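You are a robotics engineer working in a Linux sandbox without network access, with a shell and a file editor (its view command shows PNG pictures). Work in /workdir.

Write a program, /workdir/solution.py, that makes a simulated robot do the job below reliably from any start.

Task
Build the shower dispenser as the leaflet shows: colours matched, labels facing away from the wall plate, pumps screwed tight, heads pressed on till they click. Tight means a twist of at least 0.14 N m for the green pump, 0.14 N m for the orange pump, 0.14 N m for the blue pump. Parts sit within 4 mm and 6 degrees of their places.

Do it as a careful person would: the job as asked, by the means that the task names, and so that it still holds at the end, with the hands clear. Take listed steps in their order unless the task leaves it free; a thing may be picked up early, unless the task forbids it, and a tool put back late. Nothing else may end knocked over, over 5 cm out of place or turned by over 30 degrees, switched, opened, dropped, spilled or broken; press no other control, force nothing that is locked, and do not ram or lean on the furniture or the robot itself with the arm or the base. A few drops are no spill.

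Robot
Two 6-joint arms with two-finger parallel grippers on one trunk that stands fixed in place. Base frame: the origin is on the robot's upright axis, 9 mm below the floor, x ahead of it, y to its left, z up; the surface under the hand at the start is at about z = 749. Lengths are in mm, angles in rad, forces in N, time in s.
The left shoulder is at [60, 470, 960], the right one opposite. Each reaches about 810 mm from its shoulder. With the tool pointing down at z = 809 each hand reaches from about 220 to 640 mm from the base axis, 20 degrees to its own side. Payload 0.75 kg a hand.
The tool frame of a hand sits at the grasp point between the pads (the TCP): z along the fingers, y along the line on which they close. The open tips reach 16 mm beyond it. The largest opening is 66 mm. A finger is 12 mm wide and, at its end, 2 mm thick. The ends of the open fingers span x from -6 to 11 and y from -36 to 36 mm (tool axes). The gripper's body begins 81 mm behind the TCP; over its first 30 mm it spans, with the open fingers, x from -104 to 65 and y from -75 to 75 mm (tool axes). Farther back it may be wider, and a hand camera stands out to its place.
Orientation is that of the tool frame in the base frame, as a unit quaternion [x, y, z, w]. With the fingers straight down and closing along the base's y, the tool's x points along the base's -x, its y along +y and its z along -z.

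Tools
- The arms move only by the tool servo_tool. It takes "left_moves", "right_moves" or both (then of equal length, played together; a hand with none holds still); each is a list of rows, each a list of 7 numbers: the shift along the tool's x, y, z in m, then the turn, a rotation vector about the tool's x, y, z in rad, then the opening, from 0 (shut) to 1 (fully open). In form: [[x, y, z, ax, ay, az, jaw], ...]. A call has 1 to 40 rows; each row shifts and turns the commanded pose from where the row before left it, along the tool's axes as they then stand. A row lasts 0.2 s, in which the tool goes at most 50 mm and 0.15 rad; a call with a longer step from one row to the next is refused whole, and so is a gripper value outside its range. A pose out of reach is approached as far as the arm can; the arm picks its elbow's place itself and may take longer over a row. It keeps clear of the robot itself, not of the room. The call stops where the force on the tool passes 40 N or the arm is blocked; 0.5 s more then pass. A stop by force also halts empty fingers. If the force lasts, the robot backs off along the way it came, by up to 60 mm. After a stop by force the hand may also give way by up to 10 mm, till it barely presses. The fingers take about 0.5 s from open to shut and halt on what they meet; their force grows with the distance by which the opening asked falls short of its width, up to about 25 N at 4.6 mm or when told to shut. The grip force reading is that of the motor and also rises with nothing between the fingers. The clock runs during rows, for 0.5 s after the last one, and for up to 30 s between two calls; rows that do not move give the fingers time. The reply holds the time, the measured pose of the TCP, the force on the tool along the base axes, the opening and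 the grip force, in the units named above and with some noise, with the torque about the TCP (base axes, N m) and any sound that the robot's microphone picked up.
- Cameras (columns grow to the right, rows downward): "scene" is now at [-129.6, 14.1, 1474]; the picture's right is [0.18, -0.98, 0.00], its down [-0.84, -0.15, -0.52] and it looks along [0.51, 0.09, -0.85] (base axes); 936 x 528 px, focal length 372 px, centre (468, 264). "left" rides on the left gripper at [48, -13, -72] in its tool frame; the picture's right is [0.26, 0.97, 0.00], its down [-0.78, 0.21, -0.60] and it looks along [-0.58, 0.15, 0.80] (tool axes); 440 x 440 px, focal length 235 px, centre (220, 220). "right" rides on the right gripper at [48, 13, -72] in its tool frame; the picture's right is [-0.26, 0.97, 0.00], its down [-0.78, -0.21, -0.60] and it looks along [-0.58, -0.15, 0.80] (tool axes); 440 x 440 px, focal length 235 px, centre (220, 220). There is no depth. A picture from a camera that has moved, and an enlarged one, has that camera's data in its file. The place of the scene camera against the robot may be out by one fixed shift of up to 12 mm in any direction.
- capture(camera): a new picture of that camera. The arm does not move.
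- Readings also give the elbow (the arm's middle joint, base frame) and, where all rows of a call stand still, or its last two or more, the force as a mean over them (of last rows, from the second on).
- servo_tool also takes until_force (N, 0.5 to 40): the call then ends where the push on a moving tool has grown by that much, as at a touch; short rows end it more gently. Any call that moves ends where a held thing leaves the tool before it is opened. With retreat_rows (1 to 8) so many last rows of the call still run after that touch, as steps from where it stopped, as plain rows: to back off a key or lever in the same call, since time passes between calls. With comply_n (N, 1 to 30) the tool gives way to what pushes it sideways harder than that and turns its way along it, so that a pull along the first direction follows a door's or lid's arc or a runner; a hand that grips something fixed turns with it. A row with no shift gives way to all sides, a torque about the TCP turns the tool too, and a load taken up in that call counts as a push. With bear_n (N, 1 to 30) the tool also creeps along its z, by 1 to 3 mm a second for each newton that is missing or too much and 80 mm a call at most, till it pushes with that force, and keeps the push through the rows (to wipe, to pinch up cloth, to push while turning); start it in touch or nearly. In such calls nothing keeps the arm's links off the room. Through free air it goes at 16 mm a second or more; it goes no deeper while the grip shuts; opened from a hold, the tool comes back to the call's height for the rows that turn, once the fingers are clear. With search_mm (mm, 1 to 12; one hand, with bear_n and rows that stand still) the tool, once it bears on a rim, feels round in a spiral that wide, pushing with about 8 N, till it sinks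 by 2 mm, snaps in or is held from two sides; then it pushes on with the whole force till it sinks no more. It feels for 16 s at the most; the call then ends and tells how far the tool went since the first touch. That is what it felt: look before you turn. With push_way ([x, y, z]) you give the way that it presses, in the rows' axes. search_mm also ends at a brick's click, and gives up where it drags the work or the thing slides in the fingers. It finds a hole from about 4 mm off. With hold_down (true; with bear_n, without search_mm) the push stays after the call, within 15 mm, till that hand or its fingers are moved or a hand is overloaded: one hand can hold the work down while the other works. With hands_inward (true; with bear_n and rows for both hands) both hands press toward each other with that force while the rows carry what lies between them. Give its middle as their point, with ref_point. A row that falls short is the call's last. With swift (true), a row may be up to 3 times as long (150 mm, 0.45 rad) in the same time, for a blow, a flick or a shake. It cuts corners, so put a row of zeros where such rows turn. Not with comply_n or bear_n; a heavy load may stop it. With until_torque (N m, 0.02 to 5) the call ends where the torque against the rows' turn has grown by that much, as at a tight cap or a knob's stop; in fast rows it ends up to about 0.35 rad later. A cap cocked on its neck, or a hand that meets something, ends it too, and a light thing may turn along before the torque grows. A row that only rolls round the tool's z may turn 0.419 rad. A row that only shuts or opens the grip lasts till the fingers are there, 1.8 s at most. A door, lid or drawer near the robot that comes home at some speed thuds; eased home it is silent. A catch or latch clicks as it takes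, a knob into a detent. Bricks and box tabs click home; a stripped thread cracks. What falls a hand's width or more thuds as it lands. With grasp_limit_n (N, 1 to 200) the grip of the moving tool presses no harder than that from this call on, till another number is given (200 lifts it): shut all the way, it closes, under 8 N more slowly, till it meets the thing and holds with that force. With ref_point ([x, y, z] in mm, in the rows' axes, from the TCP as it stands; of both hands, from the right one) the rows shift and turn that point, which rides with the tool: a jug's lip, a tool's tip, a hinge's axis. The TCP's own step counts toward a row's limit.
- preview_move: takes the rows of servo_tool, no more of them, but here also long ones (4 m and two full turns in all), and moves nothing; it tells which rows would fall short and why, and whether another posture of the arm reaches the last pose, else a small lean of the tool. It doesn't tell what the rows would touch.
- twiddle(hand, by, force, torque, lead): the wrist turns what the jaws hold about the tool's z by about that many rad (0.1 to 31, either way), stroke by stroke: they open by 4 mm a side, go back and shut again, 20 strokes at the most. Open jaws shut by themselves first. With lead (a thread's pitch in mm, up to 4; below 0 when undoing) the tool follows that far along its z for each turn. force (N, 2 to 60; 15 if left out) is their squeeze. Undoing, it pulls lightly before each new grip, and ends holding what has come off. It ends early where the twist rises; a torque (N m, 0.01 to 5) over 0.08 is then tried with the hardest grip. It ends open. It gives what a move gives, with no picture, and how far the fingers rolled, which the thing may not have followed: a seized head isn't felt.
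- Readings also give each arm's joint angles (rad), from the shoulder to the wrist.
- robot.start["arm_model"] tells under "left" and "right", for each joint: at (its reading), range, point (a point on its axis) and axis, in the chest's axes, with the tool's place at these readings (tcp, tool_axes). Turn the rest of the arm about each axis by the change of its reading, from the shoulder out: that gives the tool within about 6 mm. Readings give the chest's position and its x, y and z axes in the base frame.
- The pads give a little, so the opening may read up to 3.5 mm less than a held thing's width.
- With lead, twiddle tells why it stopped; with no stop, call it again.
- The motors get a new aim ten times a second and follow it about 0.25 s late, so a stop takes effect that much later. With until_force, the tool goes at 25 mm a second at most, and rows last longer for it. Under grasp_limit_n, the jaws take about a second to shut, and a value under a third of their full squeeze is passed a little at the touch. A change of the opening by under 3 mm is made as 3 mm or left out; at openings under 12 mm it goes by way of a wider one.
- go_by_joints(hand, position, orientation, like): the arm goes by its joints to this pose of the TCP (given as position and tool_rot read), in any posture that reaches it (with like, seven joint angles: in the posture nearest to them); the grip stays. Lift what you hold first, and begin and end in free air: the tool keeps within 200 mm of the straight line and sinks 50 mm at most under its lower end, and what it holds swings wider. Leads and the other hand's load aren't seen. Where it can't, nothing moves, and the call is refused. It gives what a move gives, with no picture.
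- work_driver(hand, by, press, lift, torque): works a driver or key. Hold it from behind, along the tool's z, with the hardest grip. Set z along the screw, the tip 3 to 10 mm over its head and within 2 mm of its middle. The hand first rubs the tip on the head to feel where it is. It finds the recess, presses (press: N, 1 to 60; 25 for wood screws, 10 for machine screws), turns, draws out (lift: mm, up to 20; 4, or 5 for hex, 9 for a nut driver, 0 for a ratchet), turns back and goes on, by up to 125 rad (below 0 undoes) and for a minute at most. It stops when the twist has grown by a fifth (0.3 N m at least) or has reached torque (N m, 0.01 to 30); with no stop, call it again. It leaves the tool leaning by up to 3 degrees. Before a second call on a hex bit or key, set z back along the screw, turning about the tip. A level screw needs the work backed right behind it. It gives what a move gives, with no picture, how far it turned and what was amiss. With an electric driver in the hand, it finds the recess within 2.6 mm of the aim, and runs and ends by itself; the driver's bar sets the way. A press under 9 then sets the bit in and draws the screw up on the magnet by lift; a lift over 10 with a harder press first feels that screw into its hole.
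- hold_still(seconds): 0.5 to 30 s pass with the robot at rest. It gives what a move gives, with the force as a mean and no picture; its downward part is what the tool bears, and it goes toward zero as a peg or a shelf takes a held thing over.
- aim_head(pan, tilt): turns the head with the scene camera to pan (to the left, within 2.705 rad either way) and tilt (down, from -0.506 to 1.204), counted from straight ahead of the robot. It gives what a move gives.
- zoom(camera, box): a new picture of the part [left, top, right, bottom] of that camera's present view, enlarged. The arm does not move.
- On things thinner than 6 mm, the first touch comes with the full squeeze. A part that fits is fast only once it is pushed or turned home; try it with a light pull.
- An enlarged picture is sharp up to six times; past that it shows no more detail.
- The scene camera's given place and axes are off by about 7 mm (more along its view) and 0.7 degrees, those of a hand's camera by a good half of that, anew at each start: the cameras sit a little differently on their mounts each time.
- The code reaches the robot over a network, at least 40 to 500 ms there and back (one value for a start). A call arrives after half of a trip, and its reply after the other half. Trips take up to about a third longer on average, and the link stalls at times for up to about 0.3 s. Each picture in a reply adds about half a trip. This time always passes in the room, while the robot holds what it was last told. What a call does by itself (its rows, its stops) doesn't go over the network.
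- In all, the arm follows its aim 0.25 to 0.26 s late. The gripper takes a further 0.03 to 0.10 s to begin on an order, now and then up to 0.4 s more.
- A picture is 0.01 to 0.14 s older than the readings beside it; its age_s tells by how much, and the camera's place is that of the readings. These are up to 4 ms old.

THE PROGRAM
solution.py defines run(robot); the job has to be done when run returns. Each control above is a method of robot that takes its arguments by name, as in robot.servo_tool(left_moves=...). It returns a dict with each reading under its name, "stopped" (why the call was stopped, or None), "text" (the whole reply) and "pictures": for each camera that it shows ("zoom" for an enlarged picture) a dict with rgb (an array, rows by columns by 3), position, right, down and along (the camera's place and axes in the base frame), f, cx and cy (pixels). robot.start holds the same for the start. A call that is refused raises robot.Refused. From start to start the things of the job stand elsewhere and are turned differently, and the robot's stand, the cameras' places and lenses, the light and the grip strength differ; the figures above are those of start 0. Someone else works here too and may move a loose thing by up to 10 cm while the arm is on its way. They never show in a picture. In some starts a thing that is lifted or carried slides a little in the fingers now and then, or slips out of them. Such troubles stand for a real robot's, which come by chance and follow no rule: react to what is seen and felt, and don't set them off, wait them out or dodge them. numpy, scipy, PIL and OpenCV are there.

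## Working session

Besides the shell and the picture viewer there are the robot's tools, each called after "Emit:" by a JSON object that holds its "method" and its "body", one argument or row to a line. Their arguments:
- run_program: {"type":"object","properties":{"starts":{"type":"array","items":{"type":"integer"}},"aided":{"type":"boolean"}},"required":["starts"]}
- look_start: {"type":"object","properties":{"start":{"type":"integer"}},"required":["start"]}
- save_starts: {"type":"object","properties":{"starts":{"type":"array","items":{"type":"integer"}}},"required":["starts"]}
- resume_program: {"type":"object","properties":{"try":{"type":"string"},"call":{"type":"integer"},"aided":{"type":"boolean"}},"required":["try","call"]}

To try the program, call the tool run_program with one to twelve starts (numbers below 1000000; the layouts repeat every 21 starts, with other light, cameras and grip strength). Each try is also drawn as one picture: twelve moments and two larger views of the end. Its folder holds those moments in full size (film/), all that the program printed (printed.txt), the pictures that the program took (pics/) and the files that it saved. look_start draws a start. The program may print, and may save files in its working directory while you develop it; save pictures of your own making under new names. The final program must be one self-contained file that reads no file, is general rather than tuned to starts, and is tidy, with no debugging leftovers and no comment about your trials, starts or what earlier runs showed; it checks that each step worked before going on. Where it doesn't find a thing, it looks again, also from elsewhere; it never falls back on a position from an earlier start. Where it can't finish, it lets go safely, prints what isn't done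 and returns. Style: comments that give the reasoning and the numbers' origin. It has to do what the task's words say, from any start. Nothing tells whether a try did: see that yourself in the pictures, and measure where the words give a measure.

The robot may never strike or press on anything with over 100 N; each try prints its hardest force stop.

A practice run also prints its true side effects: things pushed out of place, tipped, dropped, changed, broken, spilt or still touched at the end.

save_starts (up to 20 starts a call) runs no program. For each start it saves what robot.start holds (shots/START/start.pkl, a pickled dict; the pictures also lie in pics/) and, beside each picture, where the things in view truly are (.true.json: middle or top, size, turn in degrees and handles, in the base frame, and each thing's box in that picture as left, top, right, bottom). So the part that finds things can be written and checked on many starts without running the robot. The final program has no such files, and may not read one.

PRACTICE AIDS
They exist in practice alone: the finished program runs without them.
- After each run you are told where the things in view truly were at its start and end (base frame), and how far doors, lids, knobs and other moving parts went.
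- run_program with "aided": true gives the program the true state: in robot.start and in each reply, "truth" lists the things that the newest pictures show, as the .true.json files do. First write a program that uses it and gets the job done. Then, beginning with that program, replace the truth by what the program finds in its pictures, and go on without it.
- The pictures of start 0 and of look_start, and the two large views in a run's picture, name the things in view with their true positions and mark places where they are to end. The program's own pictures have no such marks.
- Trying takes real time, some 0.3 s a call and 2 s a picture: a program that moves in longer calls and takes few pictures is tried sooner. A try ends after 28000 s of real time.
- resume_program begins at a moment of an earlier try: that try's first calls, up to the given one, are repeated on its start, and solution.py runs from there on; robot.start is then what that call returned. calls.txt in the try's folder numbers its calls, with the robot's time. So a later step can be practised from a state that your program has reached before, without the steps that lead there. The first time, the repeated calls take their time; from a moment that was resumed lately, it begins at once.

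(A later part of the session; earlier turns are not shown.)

```bash
cd /workdir; cat src/60_sight.py src/55_parts.py
```

```text
# ---------------------------------------------------------------------------------------------
# Looking
# ---------------------------------------------------------------------------------------------

GOOD_FIT, FAIR_FIT = 0.55, 0.42  # the quality that a part needs when found anew, and right where it is expected
DECK = deck_shape()
# The leaflet, an A3 sheet that leans back, with a margin. As black, its drawings are never taken for parts.
LEAFLET, LEAFLET_LEAN = block_shape((-10, -225, 0), (150, 225, 315), BLACK), 0.42
# How far a thing may have moved since it was last seen: untouched, touched, shoved, and in the fingers.
STILL = np.array([0.15, 0.15, 0.03, 3e-4, 3e-4, 0.001])
TOUCHED = np.array([2.5, 2.5, 0.1, 0.002, 0.002, 0.05])
MOVED = np.array([10, 10, 0.3, 0.005, 0.005, 0.2])
GRIPPED = np.array([1.5, 0.3, 1.5, 0.004, 0.05, 0.015])
SLIPPED = np.array([5, 1.5, 7, 0.02, 0.25, 0.1])


def camera_pose(data):
    u, _, v = np.linalg.svd(np.c_[data["right"], data["down"], data["along"]])
    return pose(u @ v, data["position"])


class Camera(Body):
    def __init__(self, kalman, name, data, local, sigma, holder=None):
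        super().__init__(kalman, local, sigma)
        self.name, self.holder = name, holder
        self.focal, self.centre = data["f"], np.array([data["cx"], data["cy"]])
        self.size = np.array(data["rgb"].shape[1::-1])
        self.tint = None  # the table's colour as this camera shows it, at unit brightness
        self.opening = FULL_OPENING

    def pixels(self, points):
        points = carry(inverse(self.pose), points)
        return points[..., :2] / np.maximum(points[..., 2:], 10) * self.focal + self.centre

    def fingers(self, opening):
        """Balls in a hand camera's frame that cover what it sees of its own hand."""
        balls = hand_balls(opening)
        balls = np.c_[carry(inverse(self.local), balls[:, :3]), balls[:, 3] + 2]
        return balls[np.linalg.norm(balls[:, :3], axis=1) > 1.3 * balls[:, 3]]

    def framed(self, points):
        """Which points, given in a hand camera's frame, are in its picture and not behind the open fingers."""
        inside = abs(points[:, :2]).max(1) * self.focal < points[:, 2] * self.size[0] / 2.1
        return inside & ~meets_balls(unit(points), self.fingers(FULL_OPENING))


class Sight:
    """Takes pictures and keeps the map in step with them."""

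    def __init__(self, robot, kalman):
        self.robot, self.kalman = robot, kalman
        self.table = Body(kalman, shift(z=741), [0, 0, 10, 0, 0, 0])
        self.parts = make_parts(kalman)
        self.scene = self.table_rim = None
        self.leaflet = None  # its pose in the scene camera's frame, with which the map corrects it

    def fixtures(self):
        return [(DECK, np.eye(4))] + ([] if self.leaflet is None else [(LEAFLET, self.scene.pose @ self.leaflet)])

    def known(self):
        return [part for part in self.parts.values() if part.known]

    def loose(self):
        return [part for part in self.known() if part.movable and part.holder is None]

    def on_plane(self, camera, rays, height=0.0):
        """Where rays of a camera meet the level plane at this height above the table."""
        T = camera.pose
        rays = rays @ T[:3, :3].T
        return T[:3, 3] + rays * (self.table.pose[2, 3] + height - T[2, 3]) / np.minimum(rays[:, 2:], -1e-3)

    def inside_rim(self, points):
        """How far inside the table's rim each point lies."""
        along = unit(np.roll(self.table_rim, -1, 0) - self.table_rim)
        offset = points[..., None, :2] - self.table_rim
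        return (along[:, 0] * offset[..., 1] - along[:, 1] * offset[..., 0]).min(-1)

    def _balance(self, camera, data):
        """The picture divided by the table's colour in it."""
        rgb = data["rgb"].astype(np.float32)
        small = cv2.blur(rgb, (5, 5))[2::6, 2::6] + 1
        v, u = grid(np.arange(small.shape[0]), np.arange(small.shape[1])).T * 6 + 2
        x, y, _ = self.on_plane(camera, np.c_[u - data["cx"], v - data["cy"], np.full(len(u), data["f"])]).T
        level = small.mean(2).ravel()
        tints = small.reshape(-1, 3) / level[:, None]
        # In front of the robot, most of what is bright and pale is table.
        likely = (abs(x - 470) < 220) & (abs(y) < 450) & (level > 60) & (np.ptp(tints, axis=1) < 0.6)
        if camera.tint is None:
            camera.tint = np.median(tints[likely], 0)
        alike = (abs(tints - camera.tint).max(1) < 0.025) & (level > 50)
        if (alike & likely).mean() > 0.15:
            camera.tint = np.median(tints[alike & likely], 0)
        brightness = np.percentile(level[alike], 60) if alike.mean() > 0.03 else 140
        return rgb / (camera.tint * brightness).astype(np.float32)

    def _zoom(self, camera, low, high):
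        box = [int(v) for v in (*low, *high)]
        return self.robot.zoom(camera=camera.name, box=box)["pictures"]["zoom"]

    def picture(self, camera, points=None):
        """A new picture, enlarged (five times at most) to frame these points of the map."""
        size = camera.size
        if points is not None:
            pixels = np.clip(camera.pixels(points), 0, camera.size)
            size = camera.size * np.clip(((np.ptp(pixels, axis=0) + 24) / camera.size).max(), 0.2, 1)
        if size[0] > 0.9 * camera.size[0]:
            data = self.robot.capture(camera=camera.name)["pictures"][camera.name]
        else:
            low = np.clip((pixels.min(0) + pixels.max(0) - size) / 2, 0, camera.size - size)
            data = self._zoom(camera, low, low + size)
        return Picture(self._balance(camera, data), data["f"], (data["cx"], data["cy"]),
                       camera.fingers(camera.opening) if camera.holder else None)

    def aim_scene_camera(self):
        """Points the head at the table, once and for all, and finds the table's rim."""
        self.robot.aim_head(pan=0, tilt=0.85)
        data = self.robot.capture(camera="scene")["pictures"]["scene"]
        self.scene = Camera(self.kalman, "scene", data, camera_pose(data), [7, 7, 9, 0.01, 0.01, 0.01])
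        picture = Picture(self._balance(self.scene, data), data["f"], (data["cx"], data["cy"]))
        pixels = grid(np.arange(picture.size[1]), np.arange(picture.size[0]))[:, ::-1]
        points = self.on_plane(self.scene, picture.rays(pixels))
        top = (picture.label == TABLE) & (abs(picture.signals[GREY]) < 0.05) & (picture.signals[BRIGHT] > -0.4)
        top &= (points[:, 0] < 800).reshape(top.shape)
        top = cv2.morphologyEx(cv2.medianBlur(top.astype(np.uint8), 3), cv2.MORPH_OPEN, np.ones((5, 5), np.uint8))
        _, patch, stats, _ = cv2.connectedComponentsWithStats(top)
        largest = points[patch.ravel() == 1 + stats[1:, cv2.CC_STAT_AREA].argmax(), :2]
        self.table_rim = cv2.approxPolyDP(cv2.convexHull(largest.astype(np.float32)), 6, True)[:, 0].astype(float)

    def panorama(self):
        """The whole table from the scene camera, put together from six pictures enlarged three times."""
        camera, tile = self.scene, self.scene.size // 3
        corners = camera.pixels(np.array([(x, y, z) for x, z in ((190, 730), (800, 1020)) for y in (-680, 680)]))
        low, high = np.clip([corners.min(0), corners.max(0) - tile], 0, camera.size - tile)
        origin = np.floor(np.minimum(low, high))
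        size = tuple(3 * int(v) for v in np.maximum(low, high) + tile - origin)
        centre = 3 * (camera.centre - origin)
        total = np.zeros((size[1], size[0], 4), np.float32)
        for corner in grid(np.linspace(low[0], high[0], 3), np.linspace(low[1], high[1], 2)):
            data = self._zoom(camera, corner, corner + tile)
            # Weights that fade towards each tile's rim leave no seams to be taken for edges.
            fade = np.outer(*(np.minimum(np.arange(n) + 1, n - np.arange(n)) for n in data["rgb"].shape[:2]))
            layer = np.dstack([self._balance(camera, data) * fade[..., None], fade]).astype(np.float32)
            scale = 3 * camera.focal / data["f"]
            offset = centre - 0.5 - scale * (np.array([data["cx"], data["cy"]]) - 0.5)
            total += cv2.warpAffine(layer, np.c_[np.eye(2) * scale, offset], size)
        return Picture(total[..., :3] / np.maximum(total[..., 3:], 1e-3), 3 * camera.focal, centre)

    def find_leaflet(self, panorama):
        """Stands the leaflet where the least table shows just inside its outline, and the most just outside."""
        feet = (self.table.pose @ level_poses(np.arange(560, 860, 7), np.arange(-500, 501, 14), np.arange(-0.5, 0.51, 0.05))
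                @ turn("y", LEAFLET_LEAN))
        across, up = np.linspace(-200, 200, 21), (6, 20, 40, 60)

        def table_share(points):
            pixels = panorama.pixels(carry_each(inverse(self.scene.pose) @ feet, points))
            return (panorama.label_at(pixels) == TABLE).mean(1)

        merit = (table_share(grid([0], across, [-6])) + table_share(grid([0], (-222, 222), up))
                 - 4 * table_share(grid([0], across, up)))
        self.leaflet = inverse(self.scene.pose) @ feet[merit.argmax()]

    def _others(self, eye, *ignored):
        """The shapes and poses of all else that is known, in the frame of an eye."""
        items = self.fixtures() + [part.item for part in self.known() if part not in ignored]
        return [(shape, inverse(eye) @ T) for shape, T in items]

    def unhidden(self, eye, points, *ignored):
        """Which points have none of the known things between them and the eye."""
        distances = cast_scene(self._others(shift(*eye), *ignored), unit(points - eye))[0]
        return distances > np.linalg.norm(points - eye, axis=1) - 3

    def follow(self, camera, picture, part, stirs=(STILL, MOVED)):
        """Fits a part near its place in the map, and takes a good fit in. Returns True if it is there,
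        False if it clearly is not, and None if the picture cannot tell.

        stirs are ever wider doubts about how far it has moved; the map takes over the first that explains it.
        """
        guess, rows = relative(part, camera)
        if part.kind == "rack":
            return True
        if picture.focal < 0.55 * np.linalg.norm(carry(guess, part.anchor)):  # pixels a mm
            return None
        others, doubt, best, missing = self._others(camera.pose, part), self.kalman.doubt(rows), None, True
        for sigma in stirs:
            root = part.stirred(part.footing.pivot, sigma)
            fit = Fit(picture, part.shape, guess, doubt + root @ root.T, others)
            if part.in_hand:
                fit.quality *= 1.25  # from so close, glints and the fingers' reflections spoil a fifth of the outline
            trace("follow", camera, picture, part, fit)
            missing &= fit.seen > 40 and fit.quality < 0.27
            needed = FAIR_FIT if sigma is stirs[0] else max(GOOD_FIT, best[0].quality + 0.08 if best else 0)
            if fit.seen > 40 and fit.quality > needed and fit.surprise < 22:  # chance leaves 1 in 1000 above 22
                best = fit, sigma, root @ root.T
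            if fit.seen <= 40 or (best and (sigma is STILL or fit.quality > 0.8)):
                break
        if best is None:
            return False if missing else None
        fit, sigma, stir = best
        share = max((0.17, 0.45, 1), key=lambda share: fit.evidence(doubt + share ** 2 * stir))
        self.kalman.loosen(part.footing, share * sigma)
        self.kalman.update(rows, fit.info, fit.pull)
        return True

    def _patches(self, camera, picture, part):
        """Boxes round the patches of the part's material, over the table, that no known thing explains."""
        mask = cv2.morphologyEx((picture.label == part.material).astype(np.uint8), cv2.MORPH_OPEN,
                                np.ones((3, 3), np.uint8))[::2, ::2].copy()
        v, u = np.nonzero(mask)
        rays = picture.rays(2.0 * np.c_[u, v])
        inside = np.maximum(*(self.inside_rim(self.on_plane(camera, rays, h)) for h in (0, part.anchor[2]))) > -40
        mask[v[~inside], u[~inside]] = 0
        v, u, rays = v[inside], u[inside], rays[inside]
        material = cast_scene(self._others(camera.pose, part), rays)[1]
        explained = np.zeros_like(mask)
        explained[v, u] = np.isin(material, (part.material, BLACK)) if part.material in COLOURS else material != TABLE
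        mask[cv2.dilate(explained, np.ones((5, 5), np.uint8)) > 0] = 0
        mask = cv2.morphologyEx(mask, cv2.MORPH_CLOSE, np.ones((5, 5), np.uint8))
        _, _, stats, middles = cv2.connectedComponentsWithStats(mask)
        distance = np.linalg.norm(self.on_plane(camera, picture.rays(2 * middles)) - camera.pose[:3, 3], axis=1)
        area = stats[:, cv2.CC_STAT_AREA] * (2 * distance / picture.focal) ** 2
        # A patch under a tenth of the part's usual area is too little to tell what it is.
        least = 40 if part.kind in ("collar", "pump", "head") else 500
        order = [k for k in np.argsort(-area) if k > 0 and area[k] > least][:8]
        return [(2.0 * stats[k, :2], 2.0 * (stats[k, :2] + stats[k, 2:4])) for k in order]

    def clues(self, camera, picture, part):
        """The places on the table at which the part's material shows unexplained."""
        middles = np.reshape([(low + high) / 2 for low, high in self._patches(camera, picture, part)], (-1, 2))
        return self.on_plane(camera, picture.rays(middles), 12)

    def _guesses(self, camera, picture, part, rests):
        """For each patch, way of resting and heading: the best place of the part's outline, and its score."""
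        view, guesses = inverse(camera.pose), []
        headings = {"collar": 1, "head": 24, "bottle": 24}.get(part.kind, 72)
        for patch, (low, high) in enumerate(self._patches(camera, picture, part)):
            middle = (low + high)[None] / 2
            scale = picture.focal / carry(view, self.on_plane(camera, picture.rays(middle)))[0, 2]
            if scale < 0.7:  # with fewer pixels a mm, the small parts of one colour look alike
                continue
            tolerance = (4 if part.shape.reach > 100 else 2.5) * scale
            half = np.minimum(0.35 * (high - low), 100 * scale) + 0.3 * min(part.shape.reach, 60) * scale
            shifts = grid(*(np.arange(-h, h, max(tolerance, h / 14)) for h in half))
            margin = 2 * part.shape.reach * scale
            field = EdgeField(picture, low - margin, high + margin, tolerance)
            for rest, angle in itertools.product(rests, full_circle(headings)):
                lying = self.table.pose @ turn("z", angle) @ rest
                anchor, height = carry(lying, part.anchor), carry(rest, part.anchor)[2]

                def placed(pixel):
                    return shift(*self.on_plane(camera, picture.rays(pixel), height)[0] - anchor) @ lying

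                outline = Outline(picture, part.shape, view @ placed(middle))
                if len(outline) >= 10:
                    scores = field.score(outline, shifts[:, None]) / (outline.trust.sum() + 5)
                    guesses.append((scores.max(), patch, rest, placed(middle + shifts[scores.argmax()])))
        return sorted(guesses, key=lambda guess: -guess[0])

    def find(self, camera, picture, part, any_rest=False):
        """Searches the whole picture for a part, and enters it in the map if it is there."""
        view, others, tried, best = inverse(camera.pose), self._others(camera.pose, part), [], None
        table, table_rows = relative(self.table, camera)
        for _, patch, rest, T in self._guesses(camera, picture, part, part.rests if any_rest else part.rests[:1]):
            same_patch = [old for old_patch, old in tried if old_patch == patch]
            if len(same_patch) >= 4 or any(np.linalg.norm(to_twist(inverse(T) @ old)[3:]) < 0.4 for old in same_patch):
                continue
            tried.append((patch, T))
            camera_doubt = self.kalman.doubt(adjoint(inverse(T) @ self.table.pose) @ table_rows)
            for sigma in {"pump": [PROPPED], "rack": [FLAT]}.get(part.kind, [FLAT, PROPPED]):
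                doubt = spread(T, np.minimum(sigma, [3, 3, 3, 0.15, 0.15, 4 / part.shape.reach]))
                # Along the line of sight only the part's size tells where it is.
                sight = np.r_[unit(inverse(view @ T)[:3, 3]), 0, 0, 0]
                doubt += np.outer(sight, sight) * (camera_doubt[:3, :3].trace() + sigma[2] ** 2)
                doubt[3:, 3:] += camera_doubt[3:, 3:]
                fit = Fit(picture, part.shape, view @ T, part.without_spin(doubt), others)
                merit = fit.quality * fit.seen / (fit.seen + 15) - (0.1 if sigma is PROPPED else 0)
                if fit.quality > GOOD_FIT and fit.seen > 50 and (best is None or merit > best[0]):
                    best = merit, fit, rest, sigma
                trace("find", camera, picture, part, fit)
                if not 0.2 < fit.quality < 0.75:
                    break
            if len(tried) >= 7:
                break
        if best is None:
            return False
        _, fit, rest, sigma = best
        part.known = True
        self.kalman.reset(part, None, camera.pose @ fit.pose, [50, 50, 50, 0.5, 0.5, 0.5])
        trust = 0.02 if part.kind == "rack" else 0.5  # the rack's model is only good enough to keep clear of it
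        self.kalman.update(relative(part, camera)[1], trust * fit.info, trust * (fit.pull - fit.info @ fit.twist))
        self.lay(part, rest, sigma)
        trace("found", camera, picture, part, fit)
        return True

    def find_stack(self, panorama, stack):
        """Slides and turns a stack of parts over the table to where the picture best shows their colours."""
        footing, slides = stack[0].footing, np.arange(-120, 121, 8)
        poses, merit = footing.pose @ level_poses(slides, slides, np.arange(-0.9, 0.91, 0.09)), 0
        for part in stack:
            points = carry(inverse(footing.pose) @ part.pose, DICE.choice(part.shape.skin, int(part.shape.reach)))
            labels = panorama.label_at(panorama.pixels(carry_each(inverse(self.scene.pose) @ poses, points)))
            merit += (labels == part.material).sum(1) - (labels == TABLE).sum(1)
        footing.local = poses[merit.argmax()]
        self.kalman.loosen(footing, MOVED)

    def lay(self, part, rest, sigma):
        """Tells the map that the part rests on the table in this way."""
        T = inverse(self.table.pose) @ part.pose
        wanted = turn("z", heading(T @ inverse(rest))) @ rest
        wanted[:2, 3] = T[:2, 3]
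        self.kalman.pin(part, self.table, wanted, sigma)


# ---------------------------------------------------------------------------------------------
# The things on the table
# ---------------------------------------------------------------------------------------------

# Standard deviations of a thing's pose about a way of resting, along and about the table's axes.
FLAT = np.array([FREE, FREE, 0.1, 0.001, 0.001, FREE])
PROPPED = np.array([FREE, FREE, 10, 0.2, 0.2, FREE])


def resting(shape, rotation):
    """The shape so turned, with its lowest point on the table."""
    return shift(z=-carry(rotation, shape.skin)[:, 2].min()) @ rotation


class Part(Body):
    """rests lists the ways the part can lie on the table, the usual one first."""

    def __init__(self, kalman, kind, material, shape, rests=(np.eye(4),), anchor=None):
        super().__init__(kalman, np.eye(4), np.zeros(6))
        self.kind, self.material, self.shape = kind, material, shape
        self.name = f"{COLOURS[material]} {kind}" if material in COLOURS else kind
        self.rests = [resting(shape, rotation) for rotation in rests]
        self.anchor = shape.middle if anchor is None else np.array(anchor)  # the middle of its coloured patch
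        self.round = kind in ("collar", "pump")
        self.shows = np.r_[np.ones(5), 0 if self.round else 1]
        self.known, self.movable = False, kind != "rack"  # the rack is bolted down

    def without_spin(self, covariance):
        """No picture shows a round part's turn about its axis, so that turn is kept as it is."""
        return covariance * np.outer(self.shows, self.shows)

    def stirred(self, frame, sigma):
        """A root of the covariance that comes of moving it by sigma along and about a frame's axes."""
        return self.shows[:, None] * adjoint(inverse(self.pose) @ frame) * sigma

    @property
    def in_hand(self):
        return isinstance(self.holder, ArmModel)

    @property
    def footing(self):
        """The lowest part of the stack that it sits on."""
        return self.holder.footing if isinstance(self.holder, Part) else self

    @property
    def pivot(self):
        """The frame about which it moves unseen: the hand that holds it, or the map's axes at its anchor."""
        return self.holder.pose @ shift(TIP_SIDE, 0, 10) if self.in_hand else shift(*carry(self.pose, self.anchor))

    @property
    def item(self):
        return self.shape, self.pose

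    def surroundings(self, margin):
        """The corners, in the map, of a box round the part."""
        return carry(self.pose, self.shape.corners + margin * CUBE)


def make_parts(kalman):
    """All things, large before small: what is found early explains the patches that it covers."""
    on_side = [turn("y", np.pi / 2) @ turn("z", a) for a in full_circle(4)]
    parts = [Part(kalman, "bottle", c, bottle_shape(c), [np.eye(4), *on_side]) for c in COLOURS]
    parts += [Part(kalman, "rack", WHITE, rack_shape(), anchor=(0, 0, 120)),
              Part(kalman, "bracket", METAL, bracket_shape()),
              Part(kalman, "plate", METAL, plate_shape())]
    # A pump lies on its cap and the end of its tube, which slopes it by 0.13 rad.
    parts += [Part(kalman, "pump", c, pump_shape(c), [turn("y", np.pi / 2 - 0.13)], (0, 0, 10)) for c in COLOURS]
    parts += [Part(kalman, "collar", c, collar_shape(c)) for c in COLOURS]
    # A head that has fallen over lies on its side, rolled by 0.2 rad onto its spout, or on its top.
    fallen = [turn("y", side * np.pi / 2) @ turn("z", side * 0.2) for side in (-1, 1)] + [turn("y", np.pi)]
    parts += [Part(kalman, "head", c, head_shape(c), [np.eye(4), *fallen]) for c in COLOURS]
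    return {(part.kind, part.material): part for part in parts}
```

```bash
cd /workdir; cat src/78_scout.py src/70_room.py src/65_arm.py
```

```text
# ---------------------------------------------------------------------------------------------
# Finding the parts and keeping track of them
# ---------------------------------------------------------------------------------------------

def facing(arm, waist, radius, height, tilt=0.0, swing=0.0, roll=0.0):
    """Joint angles with the tool at a radius from the shoulder, tilted outwards from straight down."""
    tool = (shift(60, -470 * arm.side, height) @ turn("z", arm.side * waist) @ shift(x=radius)
            @ turn("z", arm.side * swing) @ turn("y", np.pi - tilt) @ turn("z", arm.side * roll))
    return joints_for(arm.side, tool)


class Scout:
    """Takes the cameras to where they are needed. Only one arm is out over the table at a time."""

    def __init__(self, robot):
        self.kalman = Filter()
        self.sight = Sight(robot, self.kalman)
        self.parts, self.table = self.sight.parts, self.sight.table
        self.bracket, self.plate = self.parts["bracket", METAL], self.parts["plate", METAL]
        self.arms = [Arm(robot, self.kalman, name) for name in ("left", "right")]
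        self.room = Room(self.sight, self.arms)
        self.lost = set()  # parts that are not where the map has them

    def park(self, arm):
        """Takes the arm out to its own side, clear of the work and of the scene camera's view."""
        parked = facing(arm, -0.62, 295, 1060)
        if abs(arm.q - parked)[:3].max() > 0.1:
            arm.hurry(self.room.route(arm, parked))

    def travel(self, arm, q):
        for other in self.arms:
            if other is not arm:
                self.park(other)
        arm.hurry(self.room.route(arm, limited(q)))

    def look(self, arm, touched=(), close_on=None, parts=None):
        """Brings the map up to date with a picture from the hand. Returns it, and the verdict on each part."""
        picture = self.sight.picture(arm.camera, close_on)
        verdicts = {}
        for part in sorted(parts or self.sight.known(), key=lambda part: part in touched):
            stirs = (GRIPPED, SLIPPED) if part.in_hand else (TOUCHED if part in touched else STILL, MOVED)
            verdicts[part] = self.sight.follow(arm.camera, picture, part, stirs)
        trace("look", self, arm, verdicts)
        return picture, verdicts

    def survey(self):
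        """Looks the whole table over with the scene camera, for parts that are new or have moved."""
        for arm in self.arms:
            self.park(arm)
        sight = self.sight
        if sight.scene is None:
            sight.aim_scene_camera()
        picture = sight.panorama()
        sight.find_leaflet(picture)
        verdicts = {part: part.known and sight.follow(sight.scene, picture, part) for part in self.parts.values()}
        stack = [part for part in sight.known() if part.footing is self.bracket]
        if len(stack) > 1 and np.mean([verdicts[part] is True for part in stack]) < 0.4:
            sight.find_stack(picture, stack)
            verdicts.update({part: sight.follow(sight.scene, picture, part) for part in stack})
        # A part that is half hidden is found once the thing in front of it is in the map.
        for part in 2 * list(self.parts.values()):
            if not verdicts[part] and part.holder is None and sight.find(sight.scene, picture, part, part in self.lost):
                verdicts[part] = True
        self.lost |= {part for part in sight.loose() if verdicts[part] is False}
        self.lost -= {part for part in self.parts.values() if verdicts[part]}
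        sight.find_leaflet(picture)  # again, now that the parts have told the table's height
        trace("look", self, None, verdicts)
        return picture

    def calibrate(self, arm):
        """Looks at the table in five unlike postures, which sorts out the errors of the arm and its camera."""
        height = self.table.pose[2, 3] + 215
        for waist, radius, tilt, swing, roll in ((0.2, 340, 0, 0, -0.3), (0.95, 430, 0.25, -0.9, 1.3),
                                                 (0.7, 520, 0, 0, 2.6), (0.6, 590, 0.55, 0.8, -0.4),
                                                 (0.15, 470, 0.1, 0, -1.9)):
            self.travel(arm, facing(arm, waist, radius, height, tilt, swing, roll))
            picture, verdicts = self.look(arm)
            for part in self.parts.values():
                if verdicts.get(part, False) is False:
                    self.sight.find(arm.camera, picture, part)

    def view(self, points, distance, shunned=()):
        """Takes a hand to where its camera sees most of these points, away from the shunned eyes. Returns the arm."""
        middle, options = points.mean(0), []
        attitudes = np.array([turn("z", a) @ turn("y", np.pi - tilt) @ turn("z", roll)
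                              for a, tilt, roll in grid(full_circle(12), (0.1, 0.45, 0.8), full_circle(8))])
        for arm, farther in itertools.product(self.arms, (0, 60, 130)):
            # The middle is to show above the fingertips, a quarter of the way down the picture.
            tools, ahead = attitudes.copy(), carry(arm.camera.local, (distance + farther) * unit(np.array([0, -0.35, 1])))
            tools[:, :3, 3] = middle - tools[:, :3, :3] @ ahead
            q = arm.model.solve(tools)
            costs = strain(q) + 0.5 * np.linalg.norm((q - arm.q) * (2, 1, 1, 1, 1, 0.6), axis=1) + farther / 25
            options += [(costs[k], arm, tools[k]) for k in np.flatnonzero(within_range(q))]
        balls, items, best = hand_balls(FULL_OPENING), self.room.items(), (np.inf, None, None)
        for cost, arm, tool in sorted(options, key=by_cost):
            eye, centres = tool @ arm.camera.local, carry(tool, balls[:, :3])
            cost += sum(6 * np.exp(-np.linalg.norm(eye[:3, 3] - old) / (0.5 * distance)) for old in shunned)
            if (cost < best[0] and (centres[:, 2] - balls[:, 3]).min() > self.table.pose[2, 3] + 25
                    and clearance(items, centres, balls[:, 3]) > 25):
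                seen = arm.camera.framed(carry(inverse(eye), points)) & self.sight.unhidden(eye[:3, 3], points)
                best = min(best, (cost + 10 * (1 - seen.mean()), arm, tool), key=by_cost)
        _, arm, tool = best
        if arm is None:
            raise Setback("no hand can get a view")
        arm.jaw = FULL_OPENING
        self.travel(arm, arm.model.solve(tool))
        return arm

    def search(self, part):
        """Looks for a part that is not in the map or is lost: with the scene camera, and then from close by,
        first where its colour shows unexplained, where it was last, and where that camera cannot see."""
        sight = self.sight
        camera, picture = sight.scene, self.survey()
        points = grid(np.r_[185:230:15, 230:740:30], np.arange(-660, 661, 30), [self.table.pose[2, 3] + 12])
        # The deck hides 60 mm of the table from the scene camera, and no hand gets behind the leaflet.
        points = points[(sight.inside_rim(points + (60, 0, 0)) > 0)
                        & (clearance(self.room.items(part), points[:, None], 0) > 0)
                        & (clearance(sight.fixtures(), points[:, None] + (0, 0, 90), 0) > 0)]
        apart = np.linalg.norm(points[:, None] - points, axis=2)
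        odds, unseen, eyes = np.where(sight.unhidden(camera.pose[:3, 3], points, part), 0.1, 1), np.ones(len(points)), []
        odds += part.known * np.exp(-np.linalg.norm((points - part.pose[:3, 3])[:, :2], axis=1) / 80)
        while (part in self.lost or not part.known) and len(eyes) < 16:
            for clue in sight.clues(camera, picture, part):
                odds += 10 * np.exp(-np.linalg.norm(points - clue, axis=1) / 25)
            nearby = apart[(np.exp(-apart / 50) @ (odds * unseen)).argmax()] < 80
            likeliest = points[np.argsort(-odds * unseen * nearby)[:8]]
            unseen[nearby] *= 0.4
            trace("say", "SEARCH", part.name, likeliest.mean(0))
            try:
                arm = self.view(likeliest, 210, eyes)
            except Setback:
                eyes.append(likeliest[0])
                continue
            camera, picture = arm.camera, self.look(arm)[0]
            eyes.append(camera.pose[:3, 3])
            unseen[camera.framed(carry(inverse(camera.pose), points)) & sight.unhidden(eyes[-1], points, part)] *= 0.4
            if (sight.find(camera, picture, part, True)
                    or any(sight.find(camera, sight.picture(camera, clue + part.shape.reach * 1.5 * CUBE), part, True)
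                           for clue in sight.clues(camera, picture, part)[:2])):
                self.lost.discard(part)
        if part in self.lost or not part.known:
            raise Setback(f"the {part.name} is nowhere to be seen")

    def examine(self, part):
        """Finds a part anew from close by; from afar, a small one may be mixed up with what it touches."""
        arm = self.view(carry(part.pose, part.shape.skin), 150 + part.shape.reach)
        pictures = self.look(arm)[0], self.sight.picture(arm.camera, part.surroundings(35))
        if any(self.sight.find(arm.camera, picture, part, any_rest=True) for picture in pictures[::-1]):
            self.lost.discard(part)
        else:
            self.lost.add(part)
            self.search(part)

    def confirm(self, arm, part):
        """Looks for the part where the hand expects it, and failing that all over the picture."""
        picture, verdicts = self.look(arm, [part])
        if verdicts[part] or self.look(arm, [part], part.surroundings(12))[1][part]:
            return True
        if not self.sight.find(arm.camera, picture, part, any_rest=True):
            self.lost.add(part)
            raise Setback(f"the {part.name} is not where it was")
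        return False

# ---------------------------------------------------------------------------------------------
# Keeping clear
# ---------------------------------------------------------------------------------------------

ROOMY = 30.0     # a clearance beyond which more makes no difference
TALLEST = 180.0  # the finished dispenser, and a little


def clearance(items, centres, radii):
    """The least gap, up to ROOMY, between each set of balls (the last axis) and the (shape, pose) items."""
    flat, radii = centres.reshape(-1, 3), np.broadcast_to(radii, centres.shape[:-1]).ravel()
    gaps, low, high = np.full(len(flat), ROOMY), flat.min(0, initial=FAR), flat.max(0, initial=-FAR)
    for shape, T in items:
        middle = carry(T, shape.middle)
        if np.linalg.norm(np.clip(middle, low, high) - middle) < shape.reach + radii.max(initial=0) + ROOMY:
            local = carry(inverse(T), flat)
            outside = abs(local - shape.middle) - (shape.corners[-1] - shape.middle)
            near = np.flatnonzero(np.maximum(np.maximum(outside[:, 0], outside[:, 1]), outside[:, 2]) - radii < gaps)
            gaps[near] = np.minimum(gaps[near], shape.distance(local[near]) - radii[near])
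    return gaps.reshape(centres.shape[:-1]).min(-1)


def raised(q, angle):
    """The posture with the arm swung up about the shoulder, and the hand pointing about as before."""
    return limited(q + angle * np.array([0, -1, 0, 0, np.cos(q[3]), 0]))


class Room:
    """What the arms have to keep clear of: table, deck, leaflet, the things in the map, and each other."""

    def __init__(self, sight, arms):
        self.sight, self.arms = sight, arms
        self.reserved = []  # pairs of a part and a block that is kept free for it

    def items(self, *ignored):
        return self.sight.fixtures() + [part.item for part in self.sight.known() if not (part.in_hand or part in ignored)]

    def gaps(self, arm, path):
        """The arm's clearance at each of these joint angles."""
        balls = np.array([arm.balls(q) for q in path])
        centres, radii = balls[..., :3], balls[..., 3]
        gaps = np.minimum(clearance(self.items(), centres, radii),
                          (centres[..., 2] - radii).min(1) - self.sight.table.pose[2, 3])
        other = next(other for other in self.arms if other is not arm)
        for *centre, radius in other.balls(other.q):
            if radius > 20:
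                gaps = np.minimum(gaps, (np.linalg.norm(centres - centre, axis=2) - radii).min(1) - radius - 15)
        return gaps

    def _squeeze(self, arm, waypoints):
        """How tight a way is: 0 with 25 mm of room all along, and 1 with 5 mm.

        Close to either end no more room can be asked for than there is at that end.
        """
        gaps = self.gaps(arm, [waypoints[0], *spaced(arm.side, waypoints, 20)])
        ends, steps = np.minimum(gaps, 0.6 * gaps)[[0, -1]], 2.0 * np.arange(len(gaps))
        wanted = np.minimum(np.minimum(ends[0] + steps, ends[1] + steps[::-1]), 25)
        return ((wanted - gaps) / (0.7 * np.maximum(wanted, 0) + 2.5)).max()

    def _easiest(self, arm, ways):
        """The first of these ways that has room, or else the least tight; and how tight it is."""
        best = np.inf, None
        for way in ways:
            best = min(best, (self._squeeze(arm, way), way), key=by_cost)
            if best[0] < 0.1:
                break
        return best

    def _out_from_under(self, arm, q):
        """A posture level with this one from which the arm is free to rise."""
        tool = arm.model.true_chain(q)[1]
        aside = (limited(arm.model.solve(shift(far * np.cos(a), far * np.sin(a)) @ tool))
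                 for far, a in grid((45, 90, 140), full_circle(8)))
        return self._easiest(arm, ([q, via, raised(via, 0.45)] for via in [q, *aside]))[1][1]

    def route(self, arm, goal):
        """Waypoints to the goal: an arch that keeps clear, with a step aside at its ends if need be.

        A load goes low, so that it cannot fall far. On a long way an empty hand goes above all that
        can stand on the table, since any of it may have been moved.
        """
        def position(q):
            return arm.model.true_chain(q)[1][:3, 3] - self.sight.table.pose[:3, 3]

        def arches(a, b):
            ways = [[arm.q, a, raised(a, up), raised(b, down), b, goal]
                    for up, down in sorted(itertools.product((0, 0.12, 0.27, 0.45, 0.7), repeat=2), key=sum)]
            if not arm.held and np.linalg.norm(position(a) - position(b)) > 100:
                ways.sort(key=lambda way: sum(position(q)[2] < TALLEST for q in way[2:4]))
            return ways

        best = self._easiest(arm, arches(arm.q, goal))
        if best[0] > 0.4:
            ends = [self._out_from_under(arm, q) for q in (arm.q, goal)]
            best = min(best, self._easiest(arm, arches(*ends)), key=by_cost)
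        trace("route", best[0])
        if best[0] > 1.2:
            raise Setback(f"the {arm.name} arm has no clear way")
        return best[1][1:]

# ---------------------------------------------------------------------------------------------
# Moving an arm
# ---------------------------------------------------------------------------------------------

# A joint stops short of its aim by its friction, and sags under the arm's weight. These figures (rad,
# and rad per N m of weight_torques) were fitted to the readings of moves in free air.
FRICTION = np.array([2.0, 3.9, 3.0, 2.5, 2.8, 2.3]) / 1000
LOAD_FRICTION = np.array([0, 1.45, 1.0, 0, 0, 0]) / 1000
SAG = np.array([0, 2.75, 2.0, 10, 7, 0]) / 1000
STIFFNESS = np.array([43, 265, 227, 10, 37, 10])  # N m per rad
ROW_SHIFT, ROW_TURN, MOST_ROWS = 49.0, 0.147, 40  # just within servo_tool's limits
FAST, SLOW, CREEP = 44.0, 14.0, 6.0               # mm per row
EMPTY = 1.2                                       # the thinnest thing to be gripped, the wall plate, reads 3 mm


class Setback(Exception):
    """A step went wrong in a way that a fresh look and another try may mend."""


def spaced(side, waypoints, pace):
    """Joint angles along straight lines between waypoints, pace mm of tool travel apart, easing in and out."""
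    rows = [0.0]
    for a, b in zip(waypoints, waypoints[1:]):
        middle = (a + b) / 2
        rate = to_twist(inverse(chain(side, middle)[2]) @ chain(side, middle + (b - a) / 100)[2]) * 100
        turning = max(np.linalg.norm(rate[3:]), abs(b - a).max())
        rows.append(rows[-1] + 1e-6 + max(np.linalg.norm(rate[:3]), 320 * turning) / pace)
    count = int(rows[-1] + 2)
    steps = np.minimum(np.minimum(np.arange(count), np.arange(count)[::-1]) + 1, 3)
    marks = np.cumsum(steps) / steps.sum() * rows[-1]
    return np.array([np.interp(marks, rows, column) for column in np.array(waypoints).T]).T


class Arm:
    """Turns wanted joint readings into servo_tool rows, and keeps the arm's model up to date."""

    def __init__(self, robot, kalman, name):
        self.robot, self.name, self.side = robot, name, 1 if name == "right" else -1
        self.reply, self.jaw = robot.start, FULL_OPENING
        self.held = self.taken_at = None  # the part in the fingers, and the tool's pose when it was lifted
        self.model = ArmModel(kalman, self.side, self._angles())
        self.way, self.aim = np.zeros(6), self.q  # which way each joint last turned, and what it was told
        data = robot.capture(camera=name)["pictures"][name]
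        mount = inverse(chain(self.side, self.q)[2]) @ camera_pose(data)
        self.camera = Camera(kalman, name, data, mount, [2.5, 2.5, 3.5, 0.006, 0.006, 0.006], self.model)

    @property
    def q(self):
        return self.model.q

    @property
    def opening(self):
        return self.reply[self.name + "_opening"]

    @property
    def twist(self):
        """The torque (N m) that the hand exerts clockwise about its fingers."""
        return -chain(self.side, self.q)[2][:3, 2] @ self.reply[self.name + "_wrist_torque"]

    def _angles(self):
        """The joint readings, which are rounded to 1 mrad, sharpened by the finer reading of the position."""
        q = np.delete(self.reply[self.name + "_joint angles"], 2)
        points, axes, tool = chain(self.side, q)
        miss = self.reply[self.name + "_position"] - tool[:3, 3]
        return q + 0.7 * np.linalg.pinv(np.cross(axes, tool[:3, 3] - points).T) @ miss

    def _aim_for(self, q, push=0.0):
        """What to tell the joints so that they come to q, there pushing down with this force."""
        torques = weight_torques(self.side, q)
        points, axes, tool = chain(self.side, q)
        pushing = -push * np.cross(axes, tool[:3, 3] - points)[:, 2] / 1000
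        way = np.clip(pushing / 0.5, -1, 1) if push else self.way
        return q + way * (FRICTION + LOAD_FRICTION * abs(torques - pushing)) - SAG * torques + pushing / STIFFNESS

    def take_reply(self, reply, touching=False):
        """Takes in the readings. Rows are steps from an aim that cannot be read; in free air the readings tell it."""
        self.reply = reply
        self.model.moved_to(self._angles())
        self.camera.opening = self.opening
        if reply["stopped"]:
            self.aim = self.q
        elif not touching:
            self.aim = self._aim_for(self.q)

    def _send(self, rows, **options):
        try:
            return self.robot.servo_tool(**{self.name + "_moves": rows}, **options)
        except self.robot.Refused as refusal:
            self.take_reply(self.robot.hold_still(seconds=0.5))
            raise Setback(f"the {self.name} arm refused a move: {refusal}") from refusal

    def play(self, path, touching=False, pushes=0.0, **options):
        """Runs through these joint angles, a row each. Returns why the robot stopped, if it did."""
        rows, last = [], self.q
        for q, push in zip(path, np.broadcast_to(pushes, len(path))):
            moved = abs(q - last) > 5e-4
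            self.way, last = np.where(moved, np.sign(q - last), self.way), np.where(moved, q, last)
            aim = self._aim_for(q, push)
            step = to_twist(inverse(chain(self.side, self.aim)[2]) @ chain(self.side, aim)[2])
            count = int(max(np.linalg.norm(step[:3]) / ROW_SHIFT, np.linalg.norm(step[3:]) / ROW_TURN)) + 1
            tools = [chain(self.side, between)[2] for between in np.linspace(self.aim, aim, count + 1)]
            for a, b in zip(tools, tools[1:]):
                step = to_twist(inverse(a) @ b)
                rows.append(np.r_[step[:3] / 1000, step[3:], self.jaw / FULL_OPENING].tolist())
            self.aim = aim
        for first in range(0, len(rows), MOST_ROWS):
            reply = self._send(rows[first:first + MOST_ROWS], **options)
            if reply["stopped"]:
                break
        trace("play", self, path[-1], reply, touching)
        self.take_reply(reply, touching)
        return reply["stopped"]

    def move(self, waypoints, pace, touching=False):
        """Goes through these joint angles; any stop on the way is a setback."""
        if stopped := self.play(spaced(self.side, [self.q, *waypoints], pace), touching):
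            raise Setback(f"the {self.name} arm was stopped: {stopped}")
        if self.held and self.opening < EMPTY:
            raise Setback(f"the {self.held.name} has left the fingers")

    def hurry(self, waypoints):
        """Moves as fast as the stop on force allows, which takes the joints' drag for a push on the tool,
        the more so with the elbow stretched or the heavy bracket in hand."""
        bend = min(q[2] for q in [self.q, *waypoints])
        heavy = self.held and self.held.kind == "bracket"
        self.move(waypoints, np.interp(bend, (0.5, 1.3), (SLOW, FAST)) * (0.5 if heavy else 1))

    def line_to(self, tool):
        """Waypoints, 15 mm apart, on the straight line to a true pose of the tool."""
        start = self.model.pose
        twist = to_twist(inverse(start) @ tool)
        shares = np.linspace(0, 1, int(np.linalg.norm(twist[:3]) / 15) + 2)[1:]
        return [limited(self.model.solve(start @ from_twist(share * twist))) for share in shares]

    def nearest(self, tool, point, wrist_only=False):
        """Joint angles that bring a point of the tool, and less exactly its attitude, to a pose close by.

        A big joint that turns back lands a millimetre off, so small corrections are left to the wrist.
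        """
        now, rows = self.model.locate()
        weigh = np.diag([1, 1, 0.4, 60, 60, 80]) @ adjoint(shift(*-carry(now, point)) @ now)
        effect, miss = weigh @ rows[:, self.model.slot][:, ArmModel.OFFSET], weigh @ to_twist(inverse(now) @ tool)
        options = []
        for used in itertools.product((0, not wrist_only), repeat=3):
            change = np.linalg.lstsq(effect * (*used, 1, 1, 1), miss, rcond=1e-4)[0]
            doubt = (change * self.way < -5e-4) * (0.6, 1.2, 1.2, 0.2, 0.2, 0)
            options.append((np.linalg.norm(np.r_[effect @ change - miss, doubt]), self.q + change))
        return min(options, key=by_cost)[1]

    def stir(self, q, radius):
        """Swings the fingertips twice round a small circle with the wrist, while the arm aims at q."""
        angles = np.arange(15) * np.pi / 3
        swing = radius / HAND * np.interp(angles, angles[[0, 2, -2, -1]], (0.3, 1, 1, 0))
        path = np.tile(q, (len(angles), 1))
        path[:, 3:5] += np.c_[swing * np.cos(angles) / max(np.sin(q[4]), 0.4), swing * np.sin(angles)]
        if stopped := self.play(path, touching=True):
            raise Setback(f"the {self.name} arm was stopped: {stopped}")

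    def set_jaw(self, opening):
        self.jaw = min(opening, FULL_OPENING)
        self.take_reply(self._send([[0] * 6 + [self.jaw / FULL_OPENING]] * 2), touching=True)

    def balls(self, q):
        """Balls in the map that cover the hand, its load and the forearm at these angles."""
        points, tool = self.model.true_chain(q)
        balls = hand_balls(self.opening if self.held else max(self.opening, self.jaw))
        if self.held:
            skin = carry(self.held.local, self.held.shape.skin)
            balls = np.vstack([balls, np.c_[skin, np.zeros(len(skin))]])
        forearm = np.c_[np.linspace(points[3], points[2], 7), np.full(7, 42)]
        return np.vstack([np.c_[carry(tool, balls[:, :3]), balls[:, 3]], forearm])
```

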